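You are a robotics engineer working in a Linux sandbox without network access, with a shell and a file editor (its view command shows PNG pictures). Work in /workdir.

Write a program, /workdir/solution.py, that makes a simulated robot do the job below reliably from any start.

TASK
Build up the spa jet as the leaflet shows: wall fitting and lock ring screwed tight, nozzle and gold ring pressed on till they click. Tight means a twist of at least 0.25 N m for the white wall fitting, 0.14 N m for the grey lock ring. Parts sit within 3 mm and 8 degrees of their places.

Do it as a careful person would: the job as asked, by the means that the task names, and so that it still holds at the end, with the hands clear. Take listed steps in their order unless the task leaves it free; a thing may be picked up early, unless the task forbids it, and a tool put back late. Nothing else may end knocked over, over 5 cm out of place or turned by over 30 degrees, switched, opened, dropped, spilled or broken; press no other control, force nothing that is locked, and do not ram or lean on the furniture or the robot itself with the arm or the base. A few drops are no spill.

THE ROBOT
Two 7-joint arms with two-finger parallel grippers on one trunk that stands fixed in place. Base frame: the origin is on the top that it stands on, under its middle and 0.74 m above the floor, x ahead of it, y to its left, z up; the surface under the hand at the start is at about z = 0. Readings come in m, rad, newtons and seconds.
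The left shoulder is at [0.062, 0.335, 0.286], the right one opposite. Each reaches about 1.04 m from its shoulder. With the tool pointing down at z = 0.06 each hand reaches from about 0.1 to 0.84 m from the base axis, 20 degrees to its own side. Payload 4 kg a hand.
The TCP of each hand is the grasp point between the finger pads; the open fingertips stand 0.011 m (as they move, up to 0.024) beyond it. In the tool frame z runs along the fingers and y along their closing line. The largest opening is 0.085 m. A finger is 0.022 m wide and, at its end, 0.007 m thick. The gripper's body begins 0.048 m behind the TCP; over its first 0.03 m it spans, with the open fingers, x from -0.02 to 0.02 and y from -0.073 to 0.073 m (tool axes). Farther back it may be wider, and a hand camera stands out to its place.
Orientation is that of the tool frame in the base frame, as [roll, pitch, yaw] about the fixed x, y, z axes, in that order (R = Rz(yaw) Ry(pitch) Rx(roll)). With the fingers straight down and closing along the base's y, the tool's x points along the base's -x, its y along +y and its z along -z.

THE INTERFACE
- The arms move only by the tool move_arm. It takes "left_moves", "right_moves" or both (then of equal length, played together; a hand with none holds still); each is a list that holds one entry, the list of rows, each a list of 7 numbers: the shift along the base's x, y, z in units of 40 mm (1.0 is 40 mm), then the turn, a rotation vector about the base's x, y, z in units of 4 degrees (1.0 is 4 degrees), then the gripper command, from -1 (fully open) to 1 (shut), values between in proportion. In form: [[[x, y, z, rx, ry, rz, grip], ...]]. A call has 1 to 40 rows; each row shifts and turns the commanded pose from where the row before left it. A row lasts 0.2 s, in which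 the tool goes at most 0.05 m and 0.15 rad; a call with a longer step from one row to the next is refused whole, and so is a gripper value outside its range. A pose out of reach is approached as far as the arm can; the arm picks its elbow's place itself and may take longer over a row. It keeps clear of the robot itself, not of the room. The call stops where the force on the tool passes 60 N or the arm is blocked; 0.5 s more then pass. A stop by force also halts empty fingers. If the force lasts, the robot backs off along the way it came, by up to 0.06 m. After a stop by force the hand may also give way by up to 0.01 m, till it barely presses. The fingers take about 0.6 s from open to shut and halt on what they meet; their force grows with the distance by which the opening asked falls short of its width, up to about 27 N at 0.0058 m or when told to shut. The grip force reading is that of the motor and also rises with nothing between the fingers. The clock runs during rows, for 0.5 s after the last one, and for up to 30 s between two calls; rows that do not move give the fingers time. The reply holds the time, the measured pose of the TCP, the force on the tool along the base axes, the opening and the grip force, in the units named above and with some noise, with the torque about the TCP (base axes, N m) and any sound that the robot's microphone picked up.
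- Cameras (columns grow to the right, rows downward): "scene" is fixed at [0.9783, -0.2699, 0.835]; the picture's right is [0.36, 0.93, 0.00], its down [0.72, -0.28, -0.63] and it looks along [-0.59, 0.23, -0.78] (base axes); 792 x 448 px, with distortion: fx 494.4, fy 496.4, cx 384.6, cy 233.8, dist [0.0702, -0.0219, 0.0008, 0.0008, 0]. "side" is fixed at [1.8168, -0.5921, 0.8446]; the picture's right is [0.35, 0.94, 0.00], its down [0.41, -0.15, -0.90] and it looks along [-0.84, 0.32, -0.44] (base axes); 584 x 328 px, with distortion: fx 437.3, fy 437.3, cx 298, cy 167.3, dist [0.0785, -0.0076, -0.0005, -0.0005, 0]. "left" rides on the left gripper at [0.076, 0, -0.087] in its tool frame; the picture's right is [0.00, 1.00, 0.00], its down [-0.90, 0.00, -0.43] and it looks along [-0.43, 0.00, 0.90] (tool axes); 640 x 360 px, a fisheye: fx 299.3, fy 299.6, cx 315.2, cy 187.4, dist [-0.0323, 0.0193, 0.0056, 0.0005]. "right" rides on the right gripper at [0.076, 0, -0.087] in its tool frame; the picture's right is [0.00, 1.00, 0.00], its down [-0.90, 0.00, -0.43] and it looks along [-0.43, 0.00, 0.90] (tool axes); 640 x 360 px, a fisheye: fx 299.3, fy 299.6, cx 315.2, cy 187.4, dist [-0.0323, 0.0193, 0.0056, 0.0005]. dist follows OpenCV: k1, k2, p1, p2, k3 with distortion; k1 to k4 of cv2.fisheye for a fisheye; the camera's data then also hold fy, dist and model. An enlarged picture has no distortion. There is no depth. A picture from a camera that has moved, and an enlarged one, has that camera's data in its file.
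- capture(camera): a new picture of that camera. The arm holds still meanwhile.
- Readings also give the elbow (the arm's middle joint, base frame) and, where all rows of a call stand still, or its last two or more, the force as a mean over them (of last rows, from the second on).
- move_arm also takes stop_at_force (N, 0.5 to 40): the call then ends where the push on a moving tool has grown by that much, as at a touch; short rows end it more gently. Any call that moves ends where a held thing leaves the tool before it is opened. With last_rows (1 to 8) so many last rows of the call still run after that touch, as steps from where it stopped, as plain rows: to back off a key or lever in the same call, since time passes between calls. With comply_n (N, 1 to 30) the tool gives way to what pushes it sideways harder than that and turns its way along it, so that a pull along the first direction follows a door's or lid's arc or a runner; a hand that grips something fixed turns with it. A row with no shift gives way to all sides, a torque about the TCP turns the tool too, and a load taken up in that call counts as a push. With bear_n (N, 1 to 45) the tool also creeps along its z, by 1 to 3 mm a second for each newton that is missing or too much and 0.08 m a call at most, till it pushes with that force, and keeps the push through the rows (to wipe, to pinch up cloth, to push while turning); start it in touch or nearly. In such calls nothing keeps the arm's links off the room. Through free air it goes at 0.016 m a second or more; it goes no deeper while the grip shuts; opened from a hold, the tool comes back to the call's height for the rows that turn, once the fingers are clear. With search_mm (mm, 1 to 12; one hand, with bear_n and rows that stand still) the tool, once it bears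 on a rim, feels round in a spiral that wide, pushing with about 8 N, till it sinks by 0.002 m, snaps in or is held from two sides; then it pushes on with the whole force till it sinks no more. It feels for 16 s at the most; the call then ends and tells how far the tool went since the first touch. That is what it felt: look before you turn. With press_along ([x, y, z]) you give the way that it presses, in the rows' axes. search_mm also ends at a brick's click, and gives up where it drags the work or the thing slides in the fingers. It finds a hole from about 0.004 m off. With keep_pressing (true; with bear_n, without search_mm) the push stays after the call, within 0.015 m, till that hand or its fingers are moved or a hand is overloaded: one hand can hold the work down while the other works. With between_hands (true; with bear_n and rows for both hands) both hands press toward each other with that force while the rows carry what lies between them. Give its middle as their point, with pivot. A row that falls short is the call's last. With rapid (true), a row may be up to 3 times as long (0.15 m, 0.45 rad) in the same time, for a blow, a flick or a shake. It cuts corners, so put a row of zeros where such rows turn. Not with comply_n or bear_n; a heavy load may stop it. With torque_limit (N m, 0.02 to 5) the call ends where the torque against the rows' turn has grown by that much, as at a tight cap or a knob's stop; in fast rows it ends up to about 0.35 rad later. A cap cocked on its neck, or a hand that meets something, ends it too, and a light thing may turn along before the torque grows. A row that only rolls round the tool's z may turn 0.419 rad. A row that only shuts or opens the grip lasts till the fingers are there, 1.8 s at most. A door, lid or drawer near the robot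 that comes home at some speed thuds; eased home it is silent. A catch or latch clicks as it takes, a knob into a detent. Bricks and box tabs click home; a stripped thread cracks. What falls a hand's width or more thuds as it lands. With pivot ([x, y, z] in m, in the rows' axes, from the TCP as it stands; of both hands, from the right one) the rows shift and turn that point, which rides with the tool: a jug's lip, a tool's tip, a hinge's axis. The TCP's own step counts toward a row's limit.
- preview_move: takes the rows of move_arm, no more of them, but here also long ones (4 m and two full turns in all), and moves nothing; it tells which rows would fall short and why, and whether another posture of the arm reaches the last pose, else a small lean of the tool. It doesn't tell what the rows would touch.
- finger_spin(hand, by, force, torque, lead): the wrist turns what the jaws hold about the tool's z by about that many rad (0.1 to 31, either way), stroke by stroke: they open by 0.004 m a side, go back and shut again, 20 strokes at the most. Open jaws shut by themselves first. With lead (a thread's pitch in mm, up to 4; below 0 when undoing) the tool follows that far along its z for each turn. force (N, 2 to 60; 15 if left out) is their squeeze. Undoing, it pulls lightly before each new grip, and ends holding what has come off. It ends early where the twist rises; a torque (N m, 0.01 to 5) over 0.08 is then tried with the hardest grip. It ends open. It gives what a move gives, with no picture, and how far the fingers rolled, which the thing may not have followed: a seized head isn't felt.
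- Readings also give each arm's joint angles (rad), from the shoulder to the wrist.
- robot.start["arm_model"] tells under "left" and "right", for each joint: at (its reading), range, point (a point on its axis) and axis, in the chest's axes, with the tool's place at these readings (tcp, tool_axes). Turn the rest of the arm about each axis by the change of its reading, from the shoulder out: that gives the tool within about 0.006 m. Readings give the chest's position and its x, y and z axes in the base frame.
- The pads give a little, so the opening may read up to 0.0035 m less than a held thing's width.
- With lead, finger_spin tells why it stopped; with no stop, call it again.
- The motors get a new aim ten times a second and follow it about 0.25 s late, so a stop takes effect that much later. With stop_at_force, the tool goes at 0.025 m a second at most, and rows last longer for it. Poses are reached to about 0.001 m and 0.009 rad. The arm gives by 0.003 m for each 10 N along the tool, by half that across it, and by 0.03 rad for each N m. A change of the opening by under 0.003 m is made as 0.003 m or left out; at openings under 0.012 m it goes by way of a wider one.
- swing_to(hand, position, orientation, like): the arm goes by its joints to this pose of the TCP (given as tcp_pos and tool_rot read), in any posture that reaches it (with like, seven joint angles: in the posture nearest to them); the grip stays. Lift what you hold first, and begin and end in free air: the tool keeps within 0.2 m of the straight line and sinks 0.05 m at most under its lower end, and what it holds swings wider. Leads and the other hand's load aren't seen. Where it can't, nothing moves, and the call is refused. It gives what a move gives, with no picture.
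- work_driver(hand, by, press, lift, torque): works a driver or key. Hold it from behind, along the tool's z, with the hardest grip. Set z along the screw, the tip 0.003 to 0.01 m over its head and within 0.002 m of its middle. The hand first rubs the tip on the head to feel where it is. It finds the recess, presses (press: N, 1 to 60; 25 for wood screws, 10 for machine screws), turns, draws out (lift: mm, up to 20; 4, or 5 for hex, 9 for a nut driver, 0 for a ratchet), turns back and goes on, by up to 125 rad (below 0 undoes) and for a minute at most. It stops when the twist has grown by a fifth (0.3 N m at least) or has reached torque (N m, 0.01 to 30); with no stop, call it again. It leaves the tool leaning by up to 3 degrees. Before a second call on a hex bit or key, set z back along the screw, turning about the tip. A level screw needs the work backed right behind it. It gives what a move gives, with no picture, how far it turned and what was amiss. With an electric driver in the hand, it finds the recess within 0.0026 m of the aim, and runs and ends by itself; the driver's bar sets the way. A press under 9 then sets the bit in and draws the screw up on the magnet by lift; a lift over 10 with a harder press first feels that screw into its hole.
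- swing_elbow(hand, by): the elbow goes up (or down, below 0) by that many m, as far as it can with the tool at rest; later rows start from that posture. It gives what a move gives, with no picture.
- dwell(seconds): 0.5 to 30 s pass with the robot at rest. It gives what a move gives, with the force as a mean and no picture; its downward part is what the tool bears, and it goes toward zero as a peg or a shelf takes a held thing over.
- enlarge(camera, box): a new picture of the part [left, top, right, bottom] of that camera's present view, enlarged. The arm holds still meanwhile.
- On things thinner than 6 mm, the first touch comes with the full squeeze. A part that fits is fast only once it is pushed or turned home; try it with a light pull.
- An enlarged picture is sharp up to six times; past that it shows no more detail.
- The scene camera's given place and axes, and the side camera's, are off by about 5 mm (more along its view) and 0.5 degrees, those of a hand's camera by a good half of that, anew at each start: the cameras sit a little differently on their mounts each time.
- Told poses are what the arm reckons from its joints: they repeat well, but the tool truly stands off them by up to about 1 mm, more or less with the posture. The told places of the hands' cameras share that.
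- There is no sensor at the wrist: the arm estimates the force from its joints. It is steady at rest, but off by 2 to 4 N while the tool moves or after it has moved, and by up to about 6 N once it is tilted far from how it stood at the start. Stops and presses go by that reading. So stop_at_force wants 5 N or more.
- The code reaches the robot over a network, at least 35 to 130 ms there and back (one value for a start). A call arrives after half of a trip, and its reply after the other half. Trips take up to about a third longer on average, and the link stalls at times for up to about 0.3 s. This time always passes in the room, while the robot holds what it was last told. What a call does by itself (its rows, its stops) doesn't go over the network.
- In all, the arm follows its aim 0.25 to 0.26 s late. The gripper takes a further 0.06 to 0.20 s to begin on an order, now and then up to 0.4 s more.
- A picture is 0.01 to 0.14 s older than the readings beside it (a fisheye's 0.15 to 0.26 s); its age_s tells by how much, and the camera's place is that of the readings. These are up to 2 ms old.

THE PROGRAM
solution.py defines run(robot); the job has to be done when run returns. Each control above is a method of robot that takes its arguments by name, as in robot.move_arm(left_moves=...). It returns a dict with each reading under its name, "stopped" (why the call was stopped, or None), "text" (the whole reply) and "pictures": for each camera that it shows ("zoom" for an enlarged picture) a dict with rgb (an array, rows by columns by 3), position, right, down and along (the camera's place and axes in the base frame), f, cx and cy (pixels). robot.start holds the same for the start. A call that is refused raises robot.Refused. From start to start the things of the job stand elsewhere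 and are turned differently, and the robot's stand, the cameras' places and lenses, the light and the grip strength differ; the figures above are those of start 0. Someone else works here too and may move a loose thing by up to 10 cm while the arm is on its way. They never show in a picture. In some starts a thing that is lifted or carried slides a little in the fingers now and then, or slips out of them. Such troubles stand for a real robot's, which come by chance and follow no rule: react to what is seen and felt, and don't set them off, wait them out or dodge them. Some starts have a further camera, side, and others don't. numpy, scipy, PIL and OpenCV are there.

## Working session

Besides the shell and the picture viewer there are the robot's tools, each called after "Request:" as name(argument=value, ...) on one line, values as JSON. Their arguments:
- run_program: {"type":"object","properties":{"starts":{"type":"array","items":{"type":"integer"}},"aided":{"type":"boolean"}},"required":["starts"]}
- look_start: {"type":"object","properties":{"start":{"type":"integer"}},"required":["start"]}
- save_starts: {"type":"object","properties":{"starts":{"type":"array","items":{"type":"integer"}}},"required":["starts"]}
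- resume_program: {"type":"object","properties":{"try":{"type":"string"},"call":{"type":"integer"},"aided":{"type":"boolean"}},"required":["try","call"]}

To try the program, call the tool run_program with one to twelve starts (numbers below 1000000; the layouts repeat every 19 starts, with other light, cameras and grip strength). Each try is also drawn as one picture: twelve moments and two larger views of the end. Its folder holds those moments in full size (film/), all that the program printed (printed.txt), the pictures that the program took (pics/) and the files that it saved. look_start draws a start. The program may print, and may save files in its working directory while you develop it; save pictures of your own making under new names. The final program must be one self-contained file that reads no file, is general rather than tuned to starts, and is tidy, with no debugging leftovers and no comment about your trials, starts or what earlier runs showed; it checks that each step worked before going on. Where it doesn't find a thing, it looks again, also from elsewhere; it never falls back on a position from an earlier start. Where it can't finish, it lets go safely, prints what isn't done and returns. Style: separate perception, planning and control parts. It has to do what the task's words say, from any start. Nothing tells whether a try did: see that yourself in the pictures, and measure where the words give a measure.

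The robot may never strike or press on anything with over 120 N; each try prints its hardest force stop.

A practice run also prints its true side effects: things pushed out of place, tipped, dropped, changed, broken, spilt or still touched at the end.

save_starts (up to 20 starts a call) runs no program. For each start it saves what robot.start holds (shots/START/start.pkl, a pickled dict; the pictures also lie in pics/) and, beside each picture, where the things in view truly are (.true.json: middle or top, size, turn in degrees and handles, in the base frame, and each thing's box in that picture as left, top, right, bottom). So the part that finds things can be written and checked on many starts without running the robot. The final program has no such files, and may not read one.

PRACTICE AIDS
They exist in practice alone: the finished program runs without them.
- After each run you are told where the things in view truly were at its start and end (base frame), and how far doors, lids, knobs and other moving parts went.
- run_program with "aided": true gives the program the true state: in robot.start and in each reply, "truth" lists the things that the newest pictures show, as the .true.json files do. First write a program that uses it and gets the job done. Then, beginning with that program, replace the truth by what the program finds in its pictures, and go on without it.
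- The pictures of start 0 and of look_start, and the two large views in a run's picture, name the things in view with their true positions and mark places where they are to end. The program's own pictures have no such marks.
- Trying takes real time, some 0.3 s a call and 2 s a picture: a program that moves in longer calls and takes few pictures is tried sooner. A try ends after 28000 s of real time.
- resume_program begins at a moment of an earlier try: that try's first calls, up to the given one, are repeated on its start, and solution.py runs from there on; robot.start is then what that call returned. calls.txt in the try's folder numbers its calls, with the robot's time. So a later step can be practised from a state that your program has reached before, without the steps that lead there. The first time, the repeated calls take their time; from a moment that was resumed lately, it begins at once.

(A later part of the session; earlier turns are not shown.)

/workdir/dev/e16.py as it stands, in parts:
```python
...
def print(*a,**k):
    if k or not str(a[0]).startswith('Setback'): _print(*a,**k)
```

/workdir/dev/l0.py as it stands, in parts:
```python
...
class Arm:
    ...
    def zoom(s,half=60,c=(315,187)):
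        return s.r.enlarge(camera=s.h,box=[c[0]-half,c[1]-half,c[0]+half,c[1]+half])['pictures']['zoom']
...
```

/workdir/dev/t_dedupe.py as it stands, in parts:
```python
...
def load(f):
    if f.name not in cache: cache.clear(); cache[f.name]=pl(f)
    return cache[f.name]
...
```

View /workdir/v/ends.png

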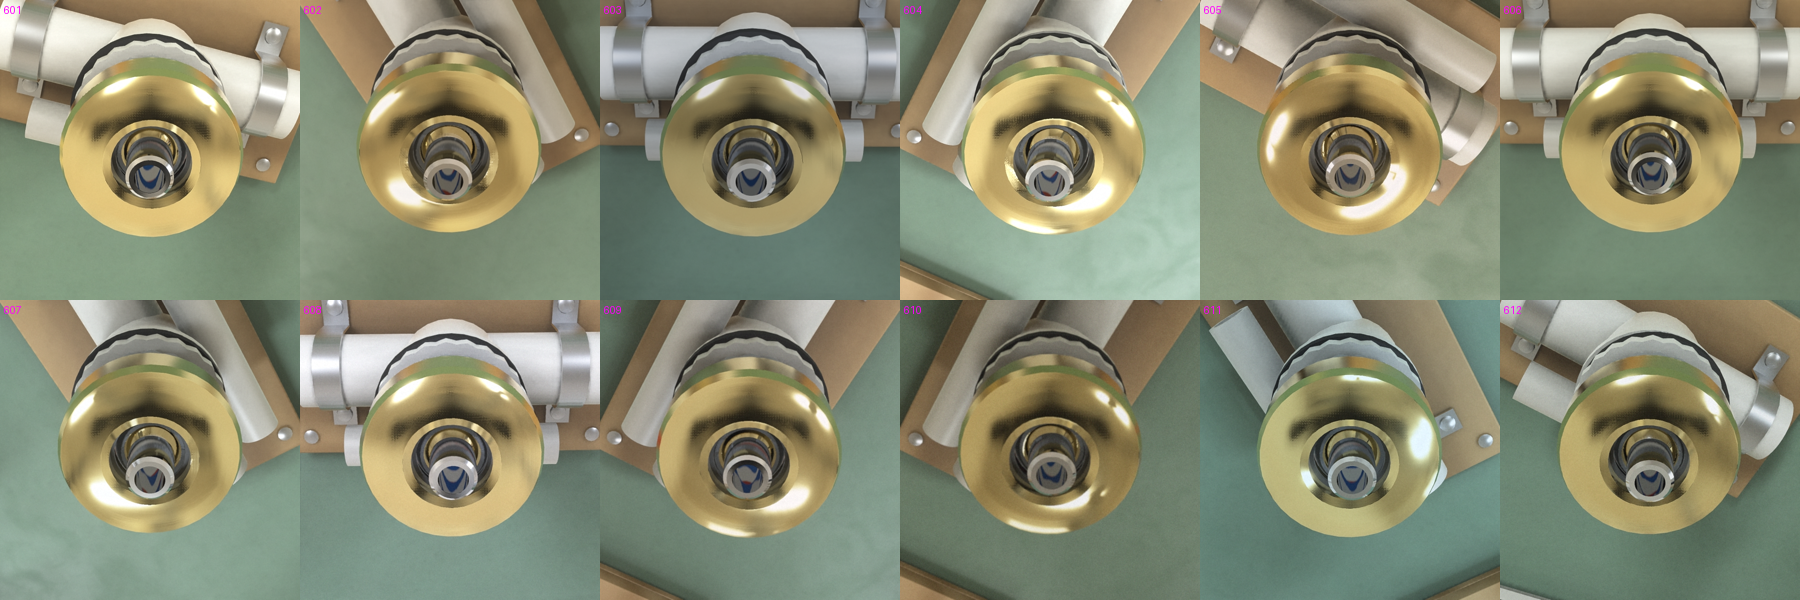

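View /workdir/v/n604.png

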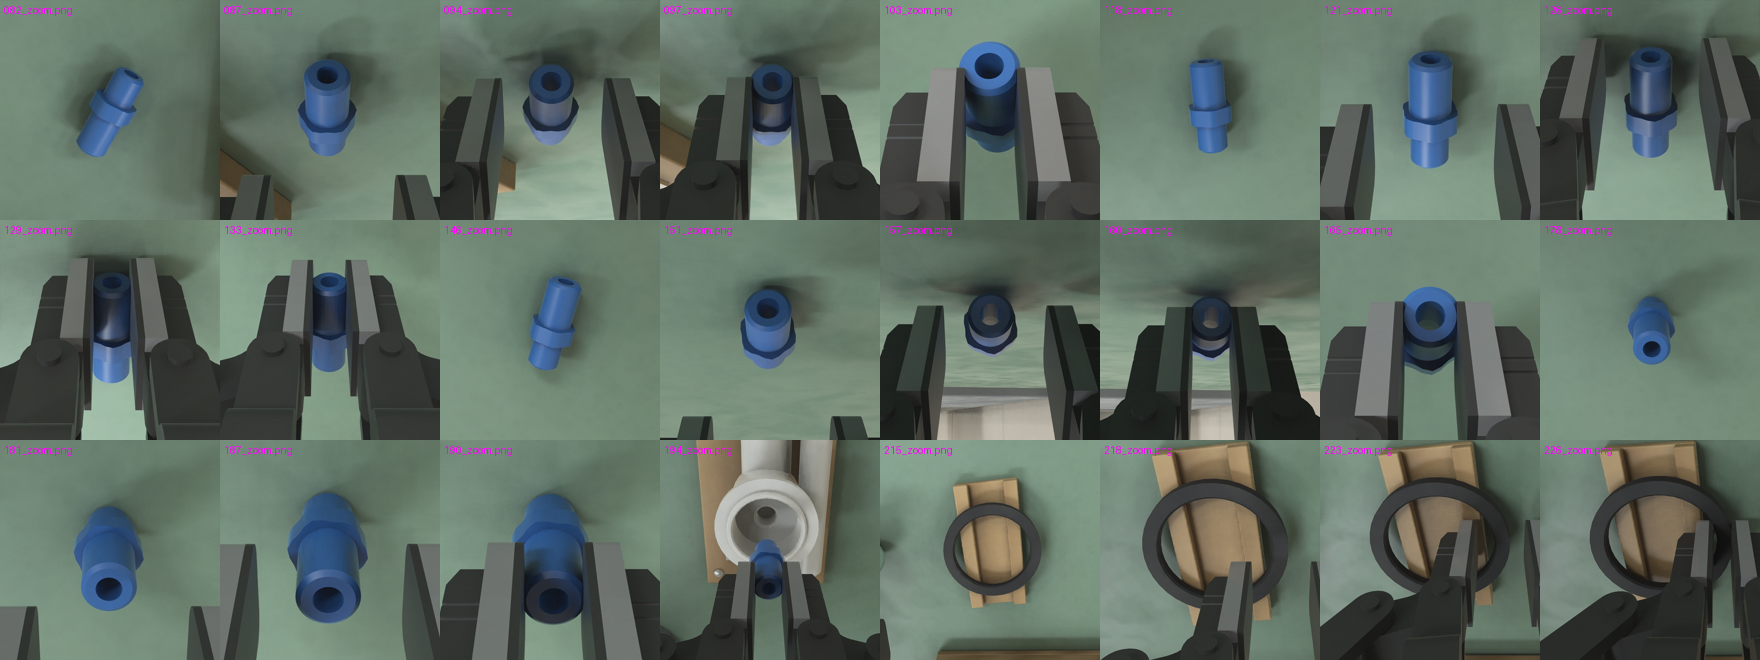

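View /workdir/runs/076_start609/film.png

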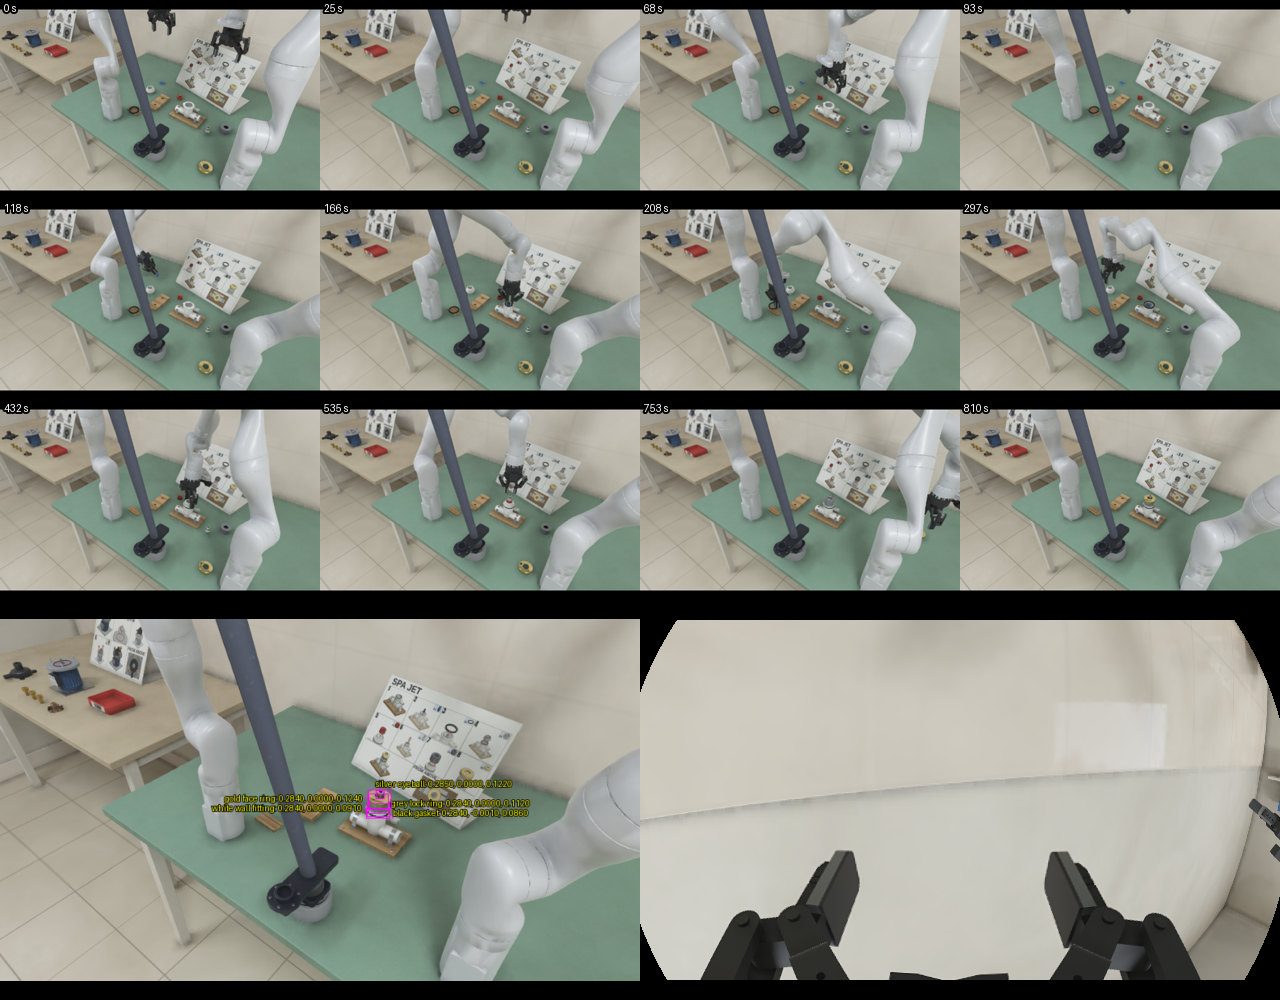

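```bash
cd /workdir && python3 - <<'EOF'
from PIL import Image, ImageDraw
import glob,json,math,numpy as np
def lean(f):
    d=json.load(open(f[:-3]+'json')); z=0.902*np.array(d['along'])-0.431*np.array(d['down']); y=np.array(d['right'])
    yaw=math.atan2(-y[0],y[1]); return math.degrees(math.atan2(z@[math.cos(yaw),math.sin(yaw),0],-z[2]))
for s in range(601,613):
    fs=sorted(glob.glob(f'runs/076_start{s}/pics/*zoom.png'))
    print(s,len(fs),' '.join(f'{lean(f):.0f}' if abs(lean(f))>3 else '.' for f in fs[8:]))
fs=sorted(glob.glob('runs/076_start604/pics/*zoom.png'))[32:40]
W=Image.new('RGB',(1760,220))
for i,f in enumerate(fs):
    im=Image.open(f).convert('RGB').resize((220,220)); ImageDraw.Draw(im).text((4,4),f.split('/')[-1],fill=(255,0,255)); W.paste(im,(220*i,0))
W.save('v/n604.png')
EOF
cat runs/076_start6*/printed.txt | sort | uniq -c
```

```text
601 59 . 45 45 45 -45 . . . . . . . . . . . . . . . . . -15 -30 -30 -30 -31 . . . . . . . . . . . . . . . . . . . . . . . .
602 61 . . . . . . -46 -45 -45 50 . . . . . . . . . . . . . . . . . . . . . . . . . . . . . . . . . . . . . . . . . . .
603 64 . 46 46 46 -44 . . . . . . . . . . . . . . . . . 15 15 15 15 15 . . . . . . . . . . . . 30 30 30 30 30 . . . . . . . . . . . .
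604 64 . 31 31 31 -59 . . . . . . 45 46 46 -43 . . . . . . . . . . . . . . . . . . . . . . . . . . . . . . . . . . . . . . . . .
605 69 . . . . . . -45 -45 -45 48 . . . . . . . . . . . . . . . . . 52 -52 -52 -52 -52 . . . . . . . . . . . . . . . . . . -42 -42 -42 -42 -42 . . . . . .
606 55 . -46 -46 -46 46 . . . . . . . . . . . . . . . . . . . . . . . . . . . . . . 15 . . . . . . . . . . .
607 58 . . . . . -45 -45 -45 49 . . . . . . . . . . . . . . . . . . . . . . . . . . . . . . . . . . . . . . . . .
608 59 . 45 45 45 -45 . . . . . . . . . . . . . . . . . . . . . . . . . . . . . . . . . . . -15 -15 -15 -15 -15 . . . . . .
609 63 -46 -46 -46 48 . . . . . 15 . . . . . . . . . . . . . . . . . . . . . . . . . . . . . . . . . . 15 30 30 30 30 . . . . . .
610 57 . -38 -38 -38 55 . . . . . 15 . . . . . . . . . . . . . . . . . . . . . . . . . . . . . . . . . . . . . .
611 59 . . . . . . 50 49 49 -47 . . . . . . . . . . . . . . . . . . . . . . . . . . . . . . . . . . . . . . . . .
612 61 . 45 45 45 -44 . . . . . . . . . . . . . . . . . . . -30 -30 -30 -30 -30 . . . . . . . . . . . . . . . . . . . . . . . .
      1 Setback: the eyeball has been moved
      2 Setback: the fitting has been moved
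      1 Setback: there is no safe route
     12 The spa jet is built up.
```

View /workdir/v/n604.png

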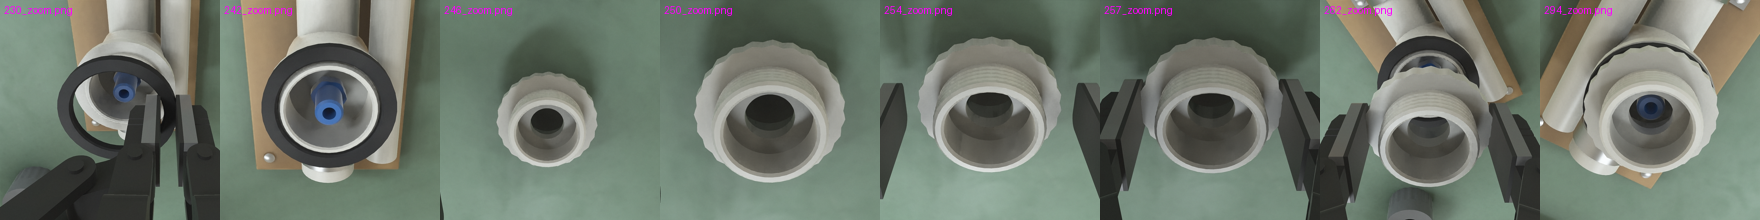

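Request:
run_program(starts=[613,614,615,616,617,618,619,620,621,622,623,624])

```text
start 613: the program ran to its end; ended at 800 s after 417 calls; force stops 0; side effects: none; picture: runs/077_start613/film.png
truly, at the start (base frame, m): black gasket middle [0.27, 0.037, 0.011], turned -17.0 degrees; red ball seat middle [0.657, -0.133, 0.009], turned 99.0 degrees; silver eyeball middle [0.423, -0.136, 0.021], turned -21.0 degrees; blue nozzle middle [0.529, 0.064, 0.009], turned 8.0 degrees; white wall fitting middle [0.281, 0.14, 0.018], turned 102.0 degrees; grey lock ring middle [0.787, -0.061, 0.015], turned -165.0 degrees; gold face ring middle [0.927, -0.148, 0.009], turned 70.0 degrees; jet parts block middle [0.41, -0.016, 0.008], turned 0.0 degrees; gasket rest middle [0.27, 0.037, 0.004], turned -17.0 degrees; spa jet leaflet middle [0.73, 0.218, 0.133], turned -8.0 degrees
truly, at the end (base frame, m): black gasket middle [0.6, -0.016, 0.087], turned -16.0 degrees; red ball seat middle [0.6, -0.016, 0.104], turned 114.0 degrees; silver eyeball middle [0.6, -0.016, 0.122], turned -7.0 degrees; white wall fitting middle [0.6, -0.016, 0.091], turned 91.0 degrees; grey lock ring middle [0.6, -0.016, 0.112], turned -149.0 degrees; gold face ring middle [0.6, -0.016, 0.124], turned 13.0 degrees
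The spa jet is built up.

start 614: the program ran to its end; ended at 826 s after 433 calls; force stops 0; side effects: none; picture: runs/077_start614/film.png
truly, at the start (base frame, m): black gasket middle [0.293, 0.298, 0.011], turned -114.0 degrees; red ball seat middle [0.376, -0.085, 0.009], turned -76.0 degrees; silver eyeball middle [0.154, 0.29, 0.021], turned 2.0 degrees; blue nozzle middle [0.383, -0.015, 0.009], turned -141.0 degrees; white wall fitting middle [0.394, 0.097, 0.018], turned 153.0 degrees; grey lock ring middle [0.166, -0.004, 0.015], turned 144.0 degrees; gold face ring middle [0.252, -0.339, 0.009], turned 2.0 degrees; gasket rest middle [0.293, 0.298, 0.004], turned -114.0 degrees; jet parts block middle [0.284, 0.19, 0.008], turned -90.0 degrees; spa jet leaflet middle [0.585, 0.031, 0.133], turned -79.0 degrees
truly, at the end (base frame, m): black gasket middle [0.284, 0.001, 0.086], turned -115.0 degrees; red ball seat middle [0.285, 0.0, 0.104], turned -76.0 degrees; silver eyeball middle [0.285, 0.0, 0.122], turned -73.0 degrees; blue nozzle middle [0.284, 0.0, 0.072], turned 83.0 degrees; white wall fitting middle [0.284, 0.0, 0.091], turned 142.0 degrees; grey lock ring middle [0.284, 0.0, 0.112], turned 143.0 degrees; gold face ring middle [0.284, 0.0, 0.124], turned 2.0 degrees
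Setback: the nozzle has been moved
Setback: the fingers can't get at the nozzle
The spa jet is built up.

start 615: the program ran to its end; ended at 913 s after 462 calls; force stops 0; side effects: none; picture: runs/077_start615/film.png
truly, at the start (base frame, m): black gasket middle [0.188, 0.25, 0.011], turned -96.0 degrees; red ball seat middle [0.417, -0.184, 0.009], turned -149.0 degrees; silver eyeball middle [0.232, 0.022, 0.021], turned -128.0 degrees; blue nozzle middle [0.409, 0.209, 0.009], turned -102.0 degrees; white wall fitting middle [0.589, 0.252, 0.018], turned 167.0 degrees; grey lock ring middle [0.452, 0.019, 0.015], turned 127.0 degrees; gold face ring middle [0.187, -0.216, 0.009], turned 126.0 degrees; spa jet leaflet middle [0.628, -0.106, 0.133], turned -92.0 degrees; jet parts block middle [0.334, 0.14, 0.008], turned -90.0 degrees
truly, at the end (base frame, m): black gasket middle [0.334, -0.05, 0.087], turned -99.0 degrees; red ball seat middle [0.333, -0.05, 0.104], turned -149.0 degrees; silver eyeball middle [0.333, -0.049, 0.122], turned -129.0 degrees; white wall fitting middle [0.334, -0.05, 0.091], turned 154.0 degrees; grey lock ring middle [0.334, -0.05, 0.112], turned 136.0 degrees; gold face ring middle [0.334, -0.05, 0.124], turned 125.0 degrees
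Setback: the fitting slipped out of the fingers
The spa jet is built up.

start 616: the program ran to its end; ended at 822 s after 410 calls; force stops 0; side effects: none; picture: runs/077_start616/film.png
truly, at the start (base frame, m): black gasket middle [0.219, 0.198, 0.011], turned -117.0 degrees; red ball seat middle [0.418, -0.084, 0.009], turned -172.0 degrees; silver eyeball middle [0.386, 0.051, 0.021], turned 7.0 degrees; blue nozzle middle [0.376, -0.216, 0.009], turned -151.0 degrees; white wall fitting middle [0.438, 0.227, 0.018], turned -151.0 degrees; grey lock ring middle [0.347, -0.322, 0.015], turned 88.0 degrees; gold face ring middle [0.211, -0.257, 0.009], turned 93.0 degrees; spa jet leaflet middle [0.582, -0.116, 0.133], turned -82.0 degrees; jet parts block middle [0.284, 0.09, 0.008], turned -90.0 degrees; gasket rest middle [0.219, 0.198, 0.004], turned -117.0 degrees
truly, at the end (base frame, m): black gasket middle [0.284, -0.101, 0.086], turned -119.0 degrees; red ball seat middle [0.284, -0.1, 0.104], turned -171.0 degrees; silver eyeball middle [0.284, -0.1, 0.122], turned 6.0 degrees; blue nozzle middle [0.284, -0.1, 0.072], turned 112.0 degrees; white wall fitting middle [0.284, -0.1, 0.091], turned -162.0 degrees; grey lock ring middle [0.284, -0.1, 0.112], turned 71.0 degrees; gold face ring middle [0.284, -0.1, 0.124], turned 93.0 degrees
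The spa jet is built up.

start 617: the program ran to its end; ended at 792 s after 413 calls; force stops 0; side effects: none; picture: runs/077_start617/film.png
truly, at the start (base frame, m): black gasket middle [0.157, -0.123, 0.011], turned 23.0 degrees; red ball seat middle [0.825, -0.123, 0.009], turned 10.0 degrees; silver eyeball middle [0.229, -0.12, 0.012], turned -109.0 degrees; blue nozzle middle [0.332, -0.017, 0.009], turned 160.0 degrees; white wall fitting middle [0.326, -0.161, 0.018], turned -47.0 degrees; grey lock ring middle [0.522, -0.189, 0.015], turned -79.0 degrees; gold face ring middle [0.681, -0.073, 0.009], turned 143.0 degrees; spa jet leaflet middle [0.414, 0.239, 0.133], turned 5.0 degrees; jet parts block middle [0.26, -0.016, 0.008], turned 0.0 degrees
truly, at the end (base frame, m): black gasket middle [0.45, -0.015, 0.087], turned 115.0 degrees; red ball seat middle [0.45, -0.015, 0.104], turned -96.0 degrees; silver eyeball middle [0.45, -0.015, 0.122], turned -155.0 degrees; blue nozzle middle [0.45, -0.016, 0.073], turned -69.0 degrees; white wall fitting middle [0.45, -0.016, 0.091], turned -43.0 degrees; grey lock ring middle [0.45, -0.016, 0.112], turned -75.0 degrees; gold face ring middle [0.45, -0.016, 0.124], turned 143.0 degrees
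The spa jet is built up.

start 618: the program ran to its end; ended at 1370 s after 685 calls; force stops 0; side effects: none; picture: runs/077_start618/film.png
truly, at the start (base frame, m): black gasket middle [0.268, 0.174, 0.011], turned -82.0 degrees; red ball seat middle [0.31, -0.324, 0.009], turned 36.0 degrees; silver eyeball middle [0.227, 0.173, 0.021], turned 76.0 degrees; blue nozzle middle [0.188, 0.118, 0.009], turned 29.0 degrees; white wall fitting middle [0.37, 0.148, 0.018], turned -58.0 degrees; grey lock ring middle [0.453, -0.218, 0.015], turned 8.0 degrees; gold face ring middle [0.211, -0.108, 0.009], turned -108.0 degrees; jet parts block middle [0.334, 0.04, 0.008], turned -90.0 degrees; spa jet leaflet middle [0.633, -0.098, 0.133], turned -97.0 degrees; gasket rest middle [0.268, 0.174, 0.004], turned -82.0 degrees
truly, at the end (base frame, m): black gasket middle [0.335, -0.15, 0.086], turned -83.0 degrees; red ball seat middle [0.334, -0.15, 0.104], turned 36.0 degrees; silver eyeball middle [0.334, -0.15, 0.122], turned 159.0 degrees; blue nozzle middle [0.334, -0.15, 0.072], turned -116.0 degrees; white wall fitting middle [0.334, -0.15, 0.091], turned -70.0 degrees; grey lock ring middle [0.334, -0.15, 0.112], turned 9.0 degrees; gold face ring middle [0.334, -0.15, 0.124], turned -108.0 degrees
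Setback: the eyeball slipped out of the fingers
Setback: the eyeball slipped out of the fingers
The spa jet is built up.

start 619: the program ran to its end; ended at 815 s after 439 calls; force stops 0; side effects: none; picture: runs/077_start619/film.png
truly, at the start (base frame, m): black gasket middle [0.263, -0.063, 0.011], turned -3.0 degrees; red ball seat middle [0.519, 0.076, 0.009], turned 106.0 degrees; silver eyeball middle [0.395, -0.126, 0.021], turned 38.0 degrees; blue nozzle middle [0.672, -0.113, 0.009], turned -66.0 degrees; white wall fitting middle [0.48, -0.176, 0.018], turned -89.0 degrees; grey lock ring middle [0.621, -0.195, 0.015], turned 8.0 degrees; gold face ring middle [0.662, 0.073, 0.009], turned 60.0 degrees; spa jet leaflet middle [0.5, 0.251, 0.133], turned 5.0 degrees; jet parts block middle [0.41, -0.016, 0.008], turned 0.0 degrees; gasket rest middle [0.263, -0.063, 0.004], turned -3.0 degrees
truly, at the end (base frame, m): black gasket middle [0.6, -0.015, 0.087], turned -3.0 degrees; red ball seat middle [0.6, -0.017, 0.104], turned 104.0 degrees; silver eyeball middle [0.6, -0.017, 0.122], turned 43.0 degrees; blue nozzle middle [0.6, -0.016, 0.072], turned -39.0 degrees; white wall fitting middle [0.6, -0.016, 0.091], turned -27.0 degrees; grey lock ring middle [0.6, -0.016, 0.112], turned 14.0 degrees; gold face ring middle [0.6, -0.016, 0.124], turned 60.0 degrees
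Setback: the fitting slipped out of the fingers
The spa jet is built up.

start 620: the program ran to its end; ended at 742 s after 371 calls; force stops 0; side effects: none; picture: runs/077_start620/film.png
truly, at the start (base frame, m): black gasket middle [0.167, -0.046, 0.011], turned -28.0 degrees; red ball seat middle [0.798, -0.011, 0.009], turned -94.0 degrees; silver eyeball middle [0.362, -0.124, 0.021], turned -141.0 degrees; blue nozzle middle [0.199, -0.23, 0.009], turned -58.0 degrees; white wall fitting middle [0.217, 0.095, 0.018], turned -106.0 degrees; grey lock ring middle [0.72, -0.084, 0.015], turned -158.0 degrees; gold face ring middle [0.618, 0.076, 0.009], turned -73.0 degrees; spa jet leaflet middle [0.532, 0.286, 0.133], turned 12.0 degrees; jet parts block middle [0.31, -0.016, 0.008], turned 0.0 degrees; gasket rest middle [0.167, -0.046, 0.004], turned -28.0 degrees
truly, at the end (base frame, m): black gasket middle [0.501, -0.016, 0.087], turned -33.0 degrees; red ball seat middle [0.5, -0.016, 0.104], turned -70.0 degrees; silver eyeball middle [0.5, -0.016, 0.122], turned -141.0 degrees; blue nozzle middle [0.5, -0.016, 0.072], turned -26.0 degrees; white wall fitting middle [0.5, -0.016, 0.091], turned -115.0 degrees; grey lock ring middle [0.5, -0.016, 0.112], turned -158.0 degrees; gold face ring middle [0.5, -0.016, 0.124], turned -73.0 degrees
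The spa jet is built up.

start 621: the program ran to its end; ended at 734 s after 375 calls; force stops 0; side effects: none; picture: runs/077_start621/film.png
truly, at the start (base frame, m): black gasket middle [0.247, 0.278, 0.011], turned -91.0 degrees; red ball seat middle [0.375, -0.389, 0.009], turned -44.0 degrees; silver eyeball middle [0.214, 0.08, 0.021], turned 15.0 degrees; blue nozzle middle [0.441, -0.089, 0.009], turned 139.0 degrees; white wall fitting middle [0.465, 0.229, 0.018], turned -148.0 degrees; grey lock ring middle [0.364, -0.264, 0.015], turned -6.0 degrees; gold face ring middle [0.253, -0.214, 0.009], turned -117.0 degrees; spa jet leaflet middle [0.619, -0.052, 0.133], turned -91.0 degrees; gasket rest middle [0.247, 0.278, 0.004], turned -91.0 degrees; jet parts block middle [0.334, 0.14, 0.008], turned -90.0 degrees
truly, at the end (base frame, m): black gasket middle [0.333, -0.05, 0.086], turned -92.0 degrees; red ball seat middle [0.334, -0.049, 0.104], turned -45.0 degrees; silver eyeball middle [0.334, -0.049, 0.122], turned 15.0 degrees; blue nozzle middle [0.334, -0.05, 0.073], turned -67.0 degrees; white wall fitting middle [0.334, -0.05, 0.091], turned -159.0 degrees; grey lock ring middle [0.334, -0.05, 0.112], turned -5.0 degrees; gold face ring middle [0.334, -0.05, 0.124], turned -118.0 degrees
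The spa jet is built up.

start 622: the program ran to its end; ended at 742 s after 393 calls; force stops 0; side effects: none; picture: runs/077_start622/film.png
truly, at the start (base frame, m): black gasket middle [0.296, -0.171, 0.011], turned -26.0 degrees; red ball seat middle [0.752, 0.113, 0.009], turned 98.0 degrees; silver eyeball middle [0.577, 0.107, 0.021], turned 133.0 degrees; blue nozzle middle [0.308, -0.01, 0.009], turned 1.0 degrees; white wall fitting middle [0.549, -0.128, 0.018], turned 119.0 degrees; grey lock ring middle [0.868, -0.123, 0.015], turned -153.0 degrees; gold face ring middle [0.691, -0.165, 0.009], turned 30.0 degrees; spa jet leaflet middle [0.586, 0.261, 0.133], turned -4.0 degrees; gasket rest middle [0.296, -0.171, 0.004], turned -26.0 degrees; jet parts block middle [0.41, -0.016, 0.008], turned 0.0 degrees
truly, at the end (base frame, m): black gasket middle [0.6, -0.016, 0.086], turned -27.0 degrees; red ball seat middle [0.601, -0.016, 0.104], turned 100.0 degrees; silver eyeball middle [0.601, -0.016, 0.122], turned 130.0 degrees; blue nozzle middle [0.6, -0.017, 0.072], turned 160.0 degrees; white wall fitting middle [0.6, -0.016, 0.091], turned 108.0 degrees; grey lock ring middle [0.6, -0.016, 0.112], turned -109.0 degrees; gold face ring middle [0.6, -0.016, 0.124], turned 30.0 degrees
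The spa jet is built up.

start 623: the program ran to its end; ended at 695 s after 335 calls; force stops 0; side effects: none; picture: runs/077_start623/film.png
truly, at the start (base frame, m): black gasket middle [0.304, 0.251, 0.011], turned -84.0 degrees; red ball seat middle [0.378, -0.437, 0.009], turned 32.0 degrees; silver eyeball middle [0.229, 0.25, 0.021], turned -113.0 degrees; blue nozzle middle [0.433, -0.071, 0.009], turned 63.0 degrees; white wall fitting middle [0.185, 0.182, 0.018], turned 171.0 degrees; grey lock ring middle [0.22, -0.214, 0.015], turned 159.0 degrees; gold face ring middle [0.419, -0.28, 0.009], turned 53.0 degrees; spa jet leaflet middle [0.622, 0.015, 0.133], turned -74.0 degrees; jet parts block middle [0.334, 0.14, 0.008], turned -90.0 degrees; gasket rest middle [0.304, 0.251, 0.004], turned -84.0 degrees
truly, at the end (base frame, m): black gasket middle [0.334, -0.05, 0.086], turned -85.0 degrees; red ball seat middle [0.334, -0.051, 0.104], turned 33.0 degrees; silver eyeball middle [0.334, -0.051, 0.122], turned -113.0 degrees; blue nozzle middle [0.334, -0.05, 0.072], turned -171.0 degrees; white wall fitting middle [0.334, -0.05, 0.091], turned 160.0 degrees; grey lock ring middle [0.334, -0.05, 0.112], turned 177.0 degrees; gold face ring middle [0.334, -0.05, 0.124], turned 52.0 degrees
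The spa jet is built up.

start 624: the program ran to its end; ended at 858 s after 457 calls; force stops 0; side effects: none; picture: runs/077_start624/film.png
truly, at the start (base frame, m): black gasket middle [0.28, -0.003, 0.011], turned -5.0 degrees; red ball seat middle [0.978, 0.06, 0.009], turned 103.0 degrees; silver eyeball middle [0.299, -0.178, 0.021], turned 68.0 degrees; blue nozzle middle [0.623, 0.071, 0.009], turned -107.0 degrees; white wall fitting middle [0.568, -0.192, 0.018], turned 1.0 degrees; grey lock ring middle [0.51, 0.077, 0.015], turned 45.0 degrees; gold face ring middle [0.906, 0.044, 0.009], turned 164.0 degrees; spa jet leaflet middle [0.611, 0.239, 0.133], turned 2.0 degrees; jet parts block middle [0.41, -0.016, 0.008], turned 0.0 degrees; gasket rest middle [0.28, -0.003, 0.004], turned -5.0 degrees
truly, at the end (base frame, m): black gasket middle [0.599, -0.016, 0.086], turned -6.0 degrees; red ball seat middle [0.6, -0.016, 0.104], turned 118.0 degrees; silver eyeball middle [0.6, -0.016, 0.122], turned 69.0 degrees; blue nozzle middle [0.6, -0.016, 0.073], turned 37.0 degrees; white wall fitting middle [0.6, -0.016, 0.091], turned 6.0 degrees; grey lock ring middle [0.6, -0.016, 0.112], turned 46.0 degrees; gold face ring middle [0.6, -0.016, 0.124], turned 165.0 degrees
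Setback: the nozzle has been moved
The spa jet is built up.
```

```bash
cd /workdir && cmp solution.py runs/077_start618/solution.py && echo same && python3 - <<'EOF'
from PIL import Image, ImageDraw
import glob,json,math,numpy as np
def tile(f,n,t):
    im=Image.open(f).convert('RGB').resize((n,n)); ImageDraw.Draw(im).text((4,4),t,fill=(255,0,255)); return im
Z=lambda s:sorted(glob.glob(f'runs/077_start{s}/pics/*zoom.png'),key=lambda f:int(f.split('/')[-1].split('_')[0]))
W=Image.new('RGB',(1800,900))
for i,s in enumerate(range(613,625)): W.paste(tile(Z(s)[-1],300,str(s)),(300*(i%6),300*(i//6)))
x=0
for s,c in((613,(0.6,-0.016)),(615,(0.334,-0.05))):
    near=[]
    for f in Z(s)[8:]:
        d=json.load(open(f[:-3]+'json')); p,a=np.array(d['position']),np.array(d['along']); v=np.array([*c,0.09])-p
        if np.linalg.norm(np.cross(v,a))<0.03 and np.linalg.norm(v)<0.22: near.append(f)
    for f in near[1:4]: W.paste(tile(f,300,f'{s} '+f.split('/')[-1]),(x,600)); x+=300
W.save('v/ends.png')
def lean(f):
    d=json.load(open(f[:-3]+'json')); z=0.902*np.array(d['along'])-0.431*np.array(d['down']); y=np.array(d['right'])
    yaw=math.atan2(-y[0],y[1]); return math.degrees(math.atan2(z@[math.cos(yaw),math.sin(yaw),0],-z[2]))
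for s in range(613,625): print(s,len(Z(s)),' '.join(f'{lean(f):.0f}' if abs(lean(f))>3 else '.' for f in Z(s)[8:]))
fs=Z(618)[40:-10]; n=150; W=Image.new('RGB',(12*n,n*math.ceil(len(fs)/12)))
for i,f in enumerate(fs): W.paste(tile(f,n,f.split('/')[-1][:4]),(n*(i%12),n*(i//12)))
W.save('v/s618.png')
EOF
```

```text
same
613 69 . -15 -15 -15 -17 . 38 38 38 -52 . . . . . . . . . . . . . . . . . . . . . . . . . . . . . 15 15 15 15 15 . . . . . . -30 -42 -42 -42 -42 . . . . . .
614 66 . . . . . . -9 . 39 39 39 -48 . . . . . . . . . . . . . . . . . . . . . . . 15 30 30 30 30 . . . . . . . . . . . . . . . . . .
615 74 . 45 45 45 -45 . . . . . . . . . . . . . . . . . 29 30 30 -29 . 33 33 33 -33 . 28 28 28 -28 . . . . . . . . . . . . . . . . . . . . . . . . . . . . . .
616 63 32 32 32 -59 . . . . . . -49 -49 -49 51 . . . . . . . . . . . . . . . . . . . . . . . . . . . . . . . . . . . . . . . . .
617 64 . -46 -46 -46 47 . . . . . 15 . . . . . . . . . . . -15 -15 -15 -15 -15 . . . . . . . 45 45 45 -58 . . . . . . . . . . . . . . . . . .
618 107 . 38 39 39 -53 . . . . . . . . . . . . . . . . . . . . . . . . . . . . . . . . . . . . . . . . . . . . . . . . . . . . . . . 3 . 45 45 45 -57 . . . . . . . . . . . 45 44 45 -58 . . . . . . . . . . . . . . . . . .
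619 73 . 46 46 46 -44 . . . . . . . . . . . . . . . . -30 -30 -30 29 . -33 -32 -32 33 . -27 -27 -27 28 . . . . . . . . . . . . . . . . . . . . . . . . -15 . . . . .
620 59 . -45 -45 -45 47 15 . . . . . . . . . . . . . . . . -15 -15 -15 -15 -15 . . . . . . . . . . . . . . . . . . . . . . . .
621 59 . . . . . . -49 -49 -49 51 . . . . . . . . . . . . . . . . . . . . . . . . . . . . . . . . . . . . . . . . .
622 64 . 39 39 39 -50 . . . . . . . . . . . . . . . . . 15 15 14 14 15 . . . . . . . . . . . . 30 30 30 30 30 . . . . . . . . . . . .
623 54 . -39 -39 -39 53 . . . . . . . . . . . . . . . . . . . . . . . . . . . . . . . . . . . . . . . . .
624 71 . . . . . . 8 . -45 -45 -45 49 . . . . . . . . . . . . . . . . . -52 -52 -52 -52 -52 . . . . . . . . . . . . . . . . . . -30 -42 -42 -42 -43 . . . . . .
```

View /workdir/v/ends.png

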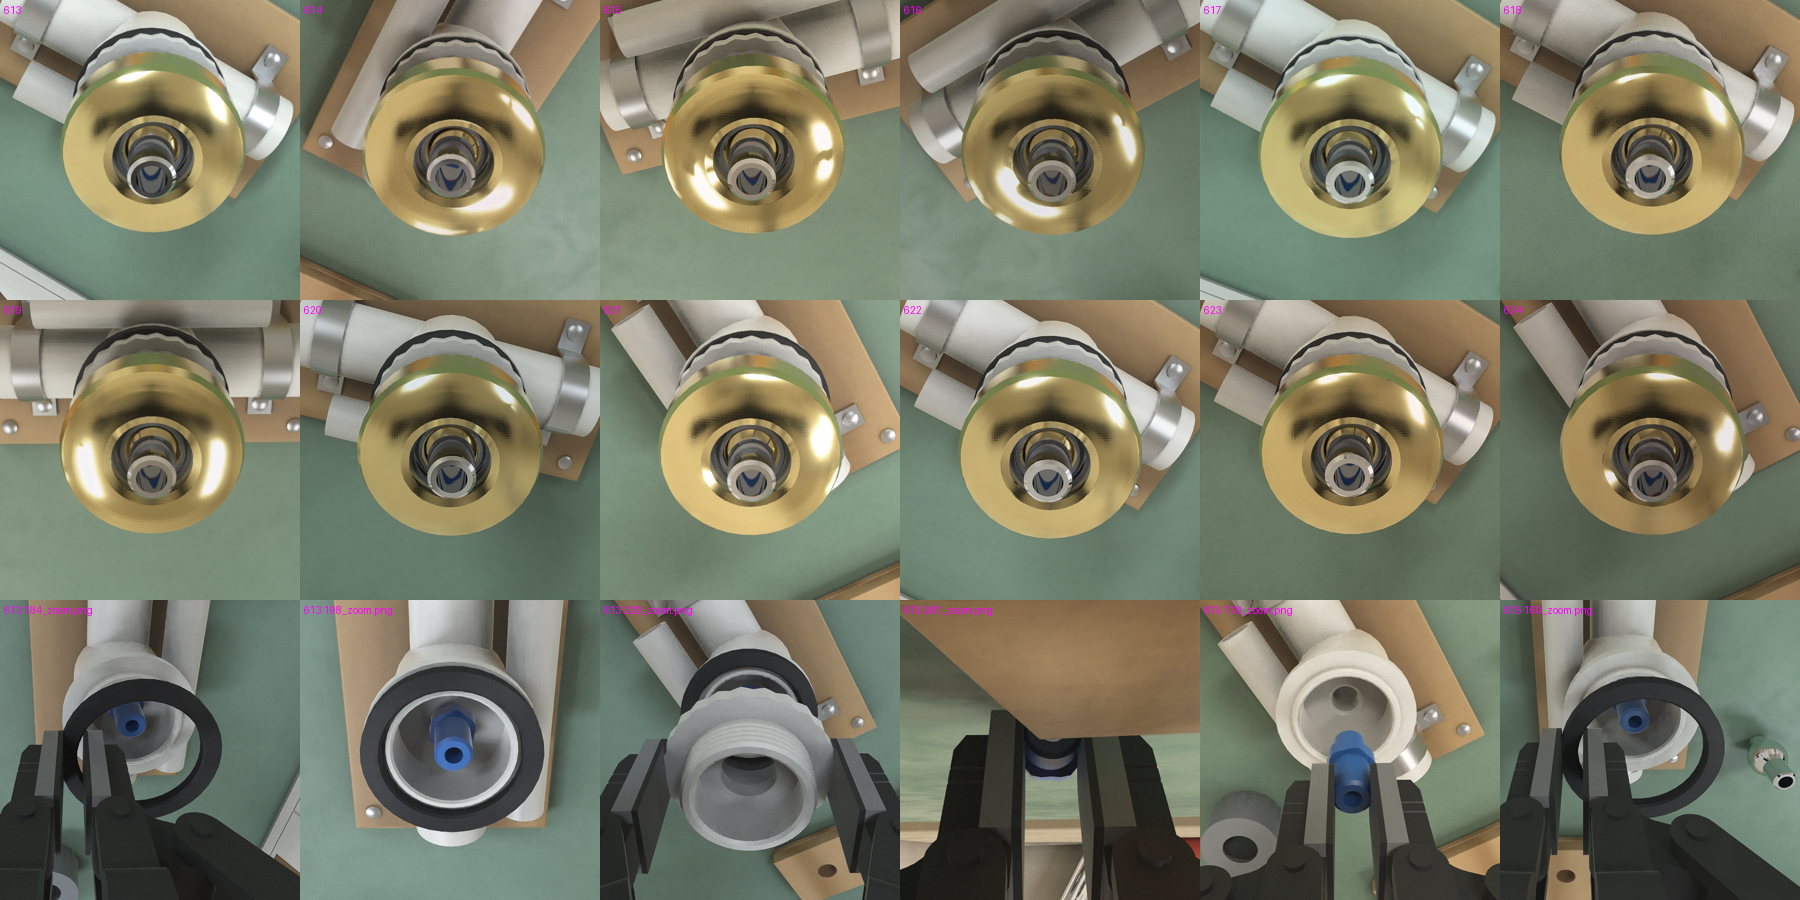

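View /workdir/v/s618.png

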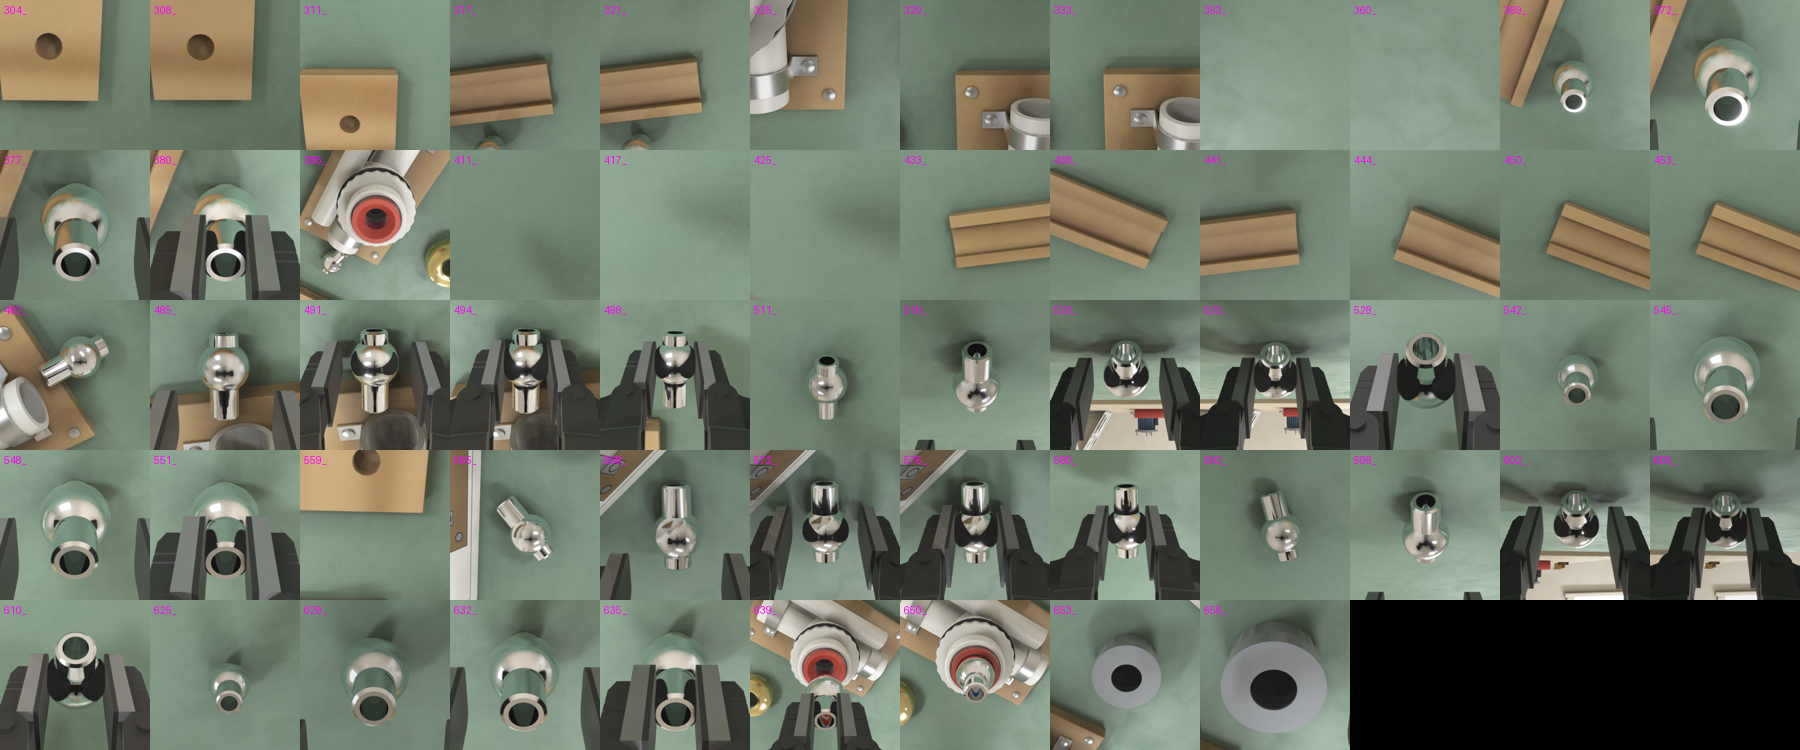

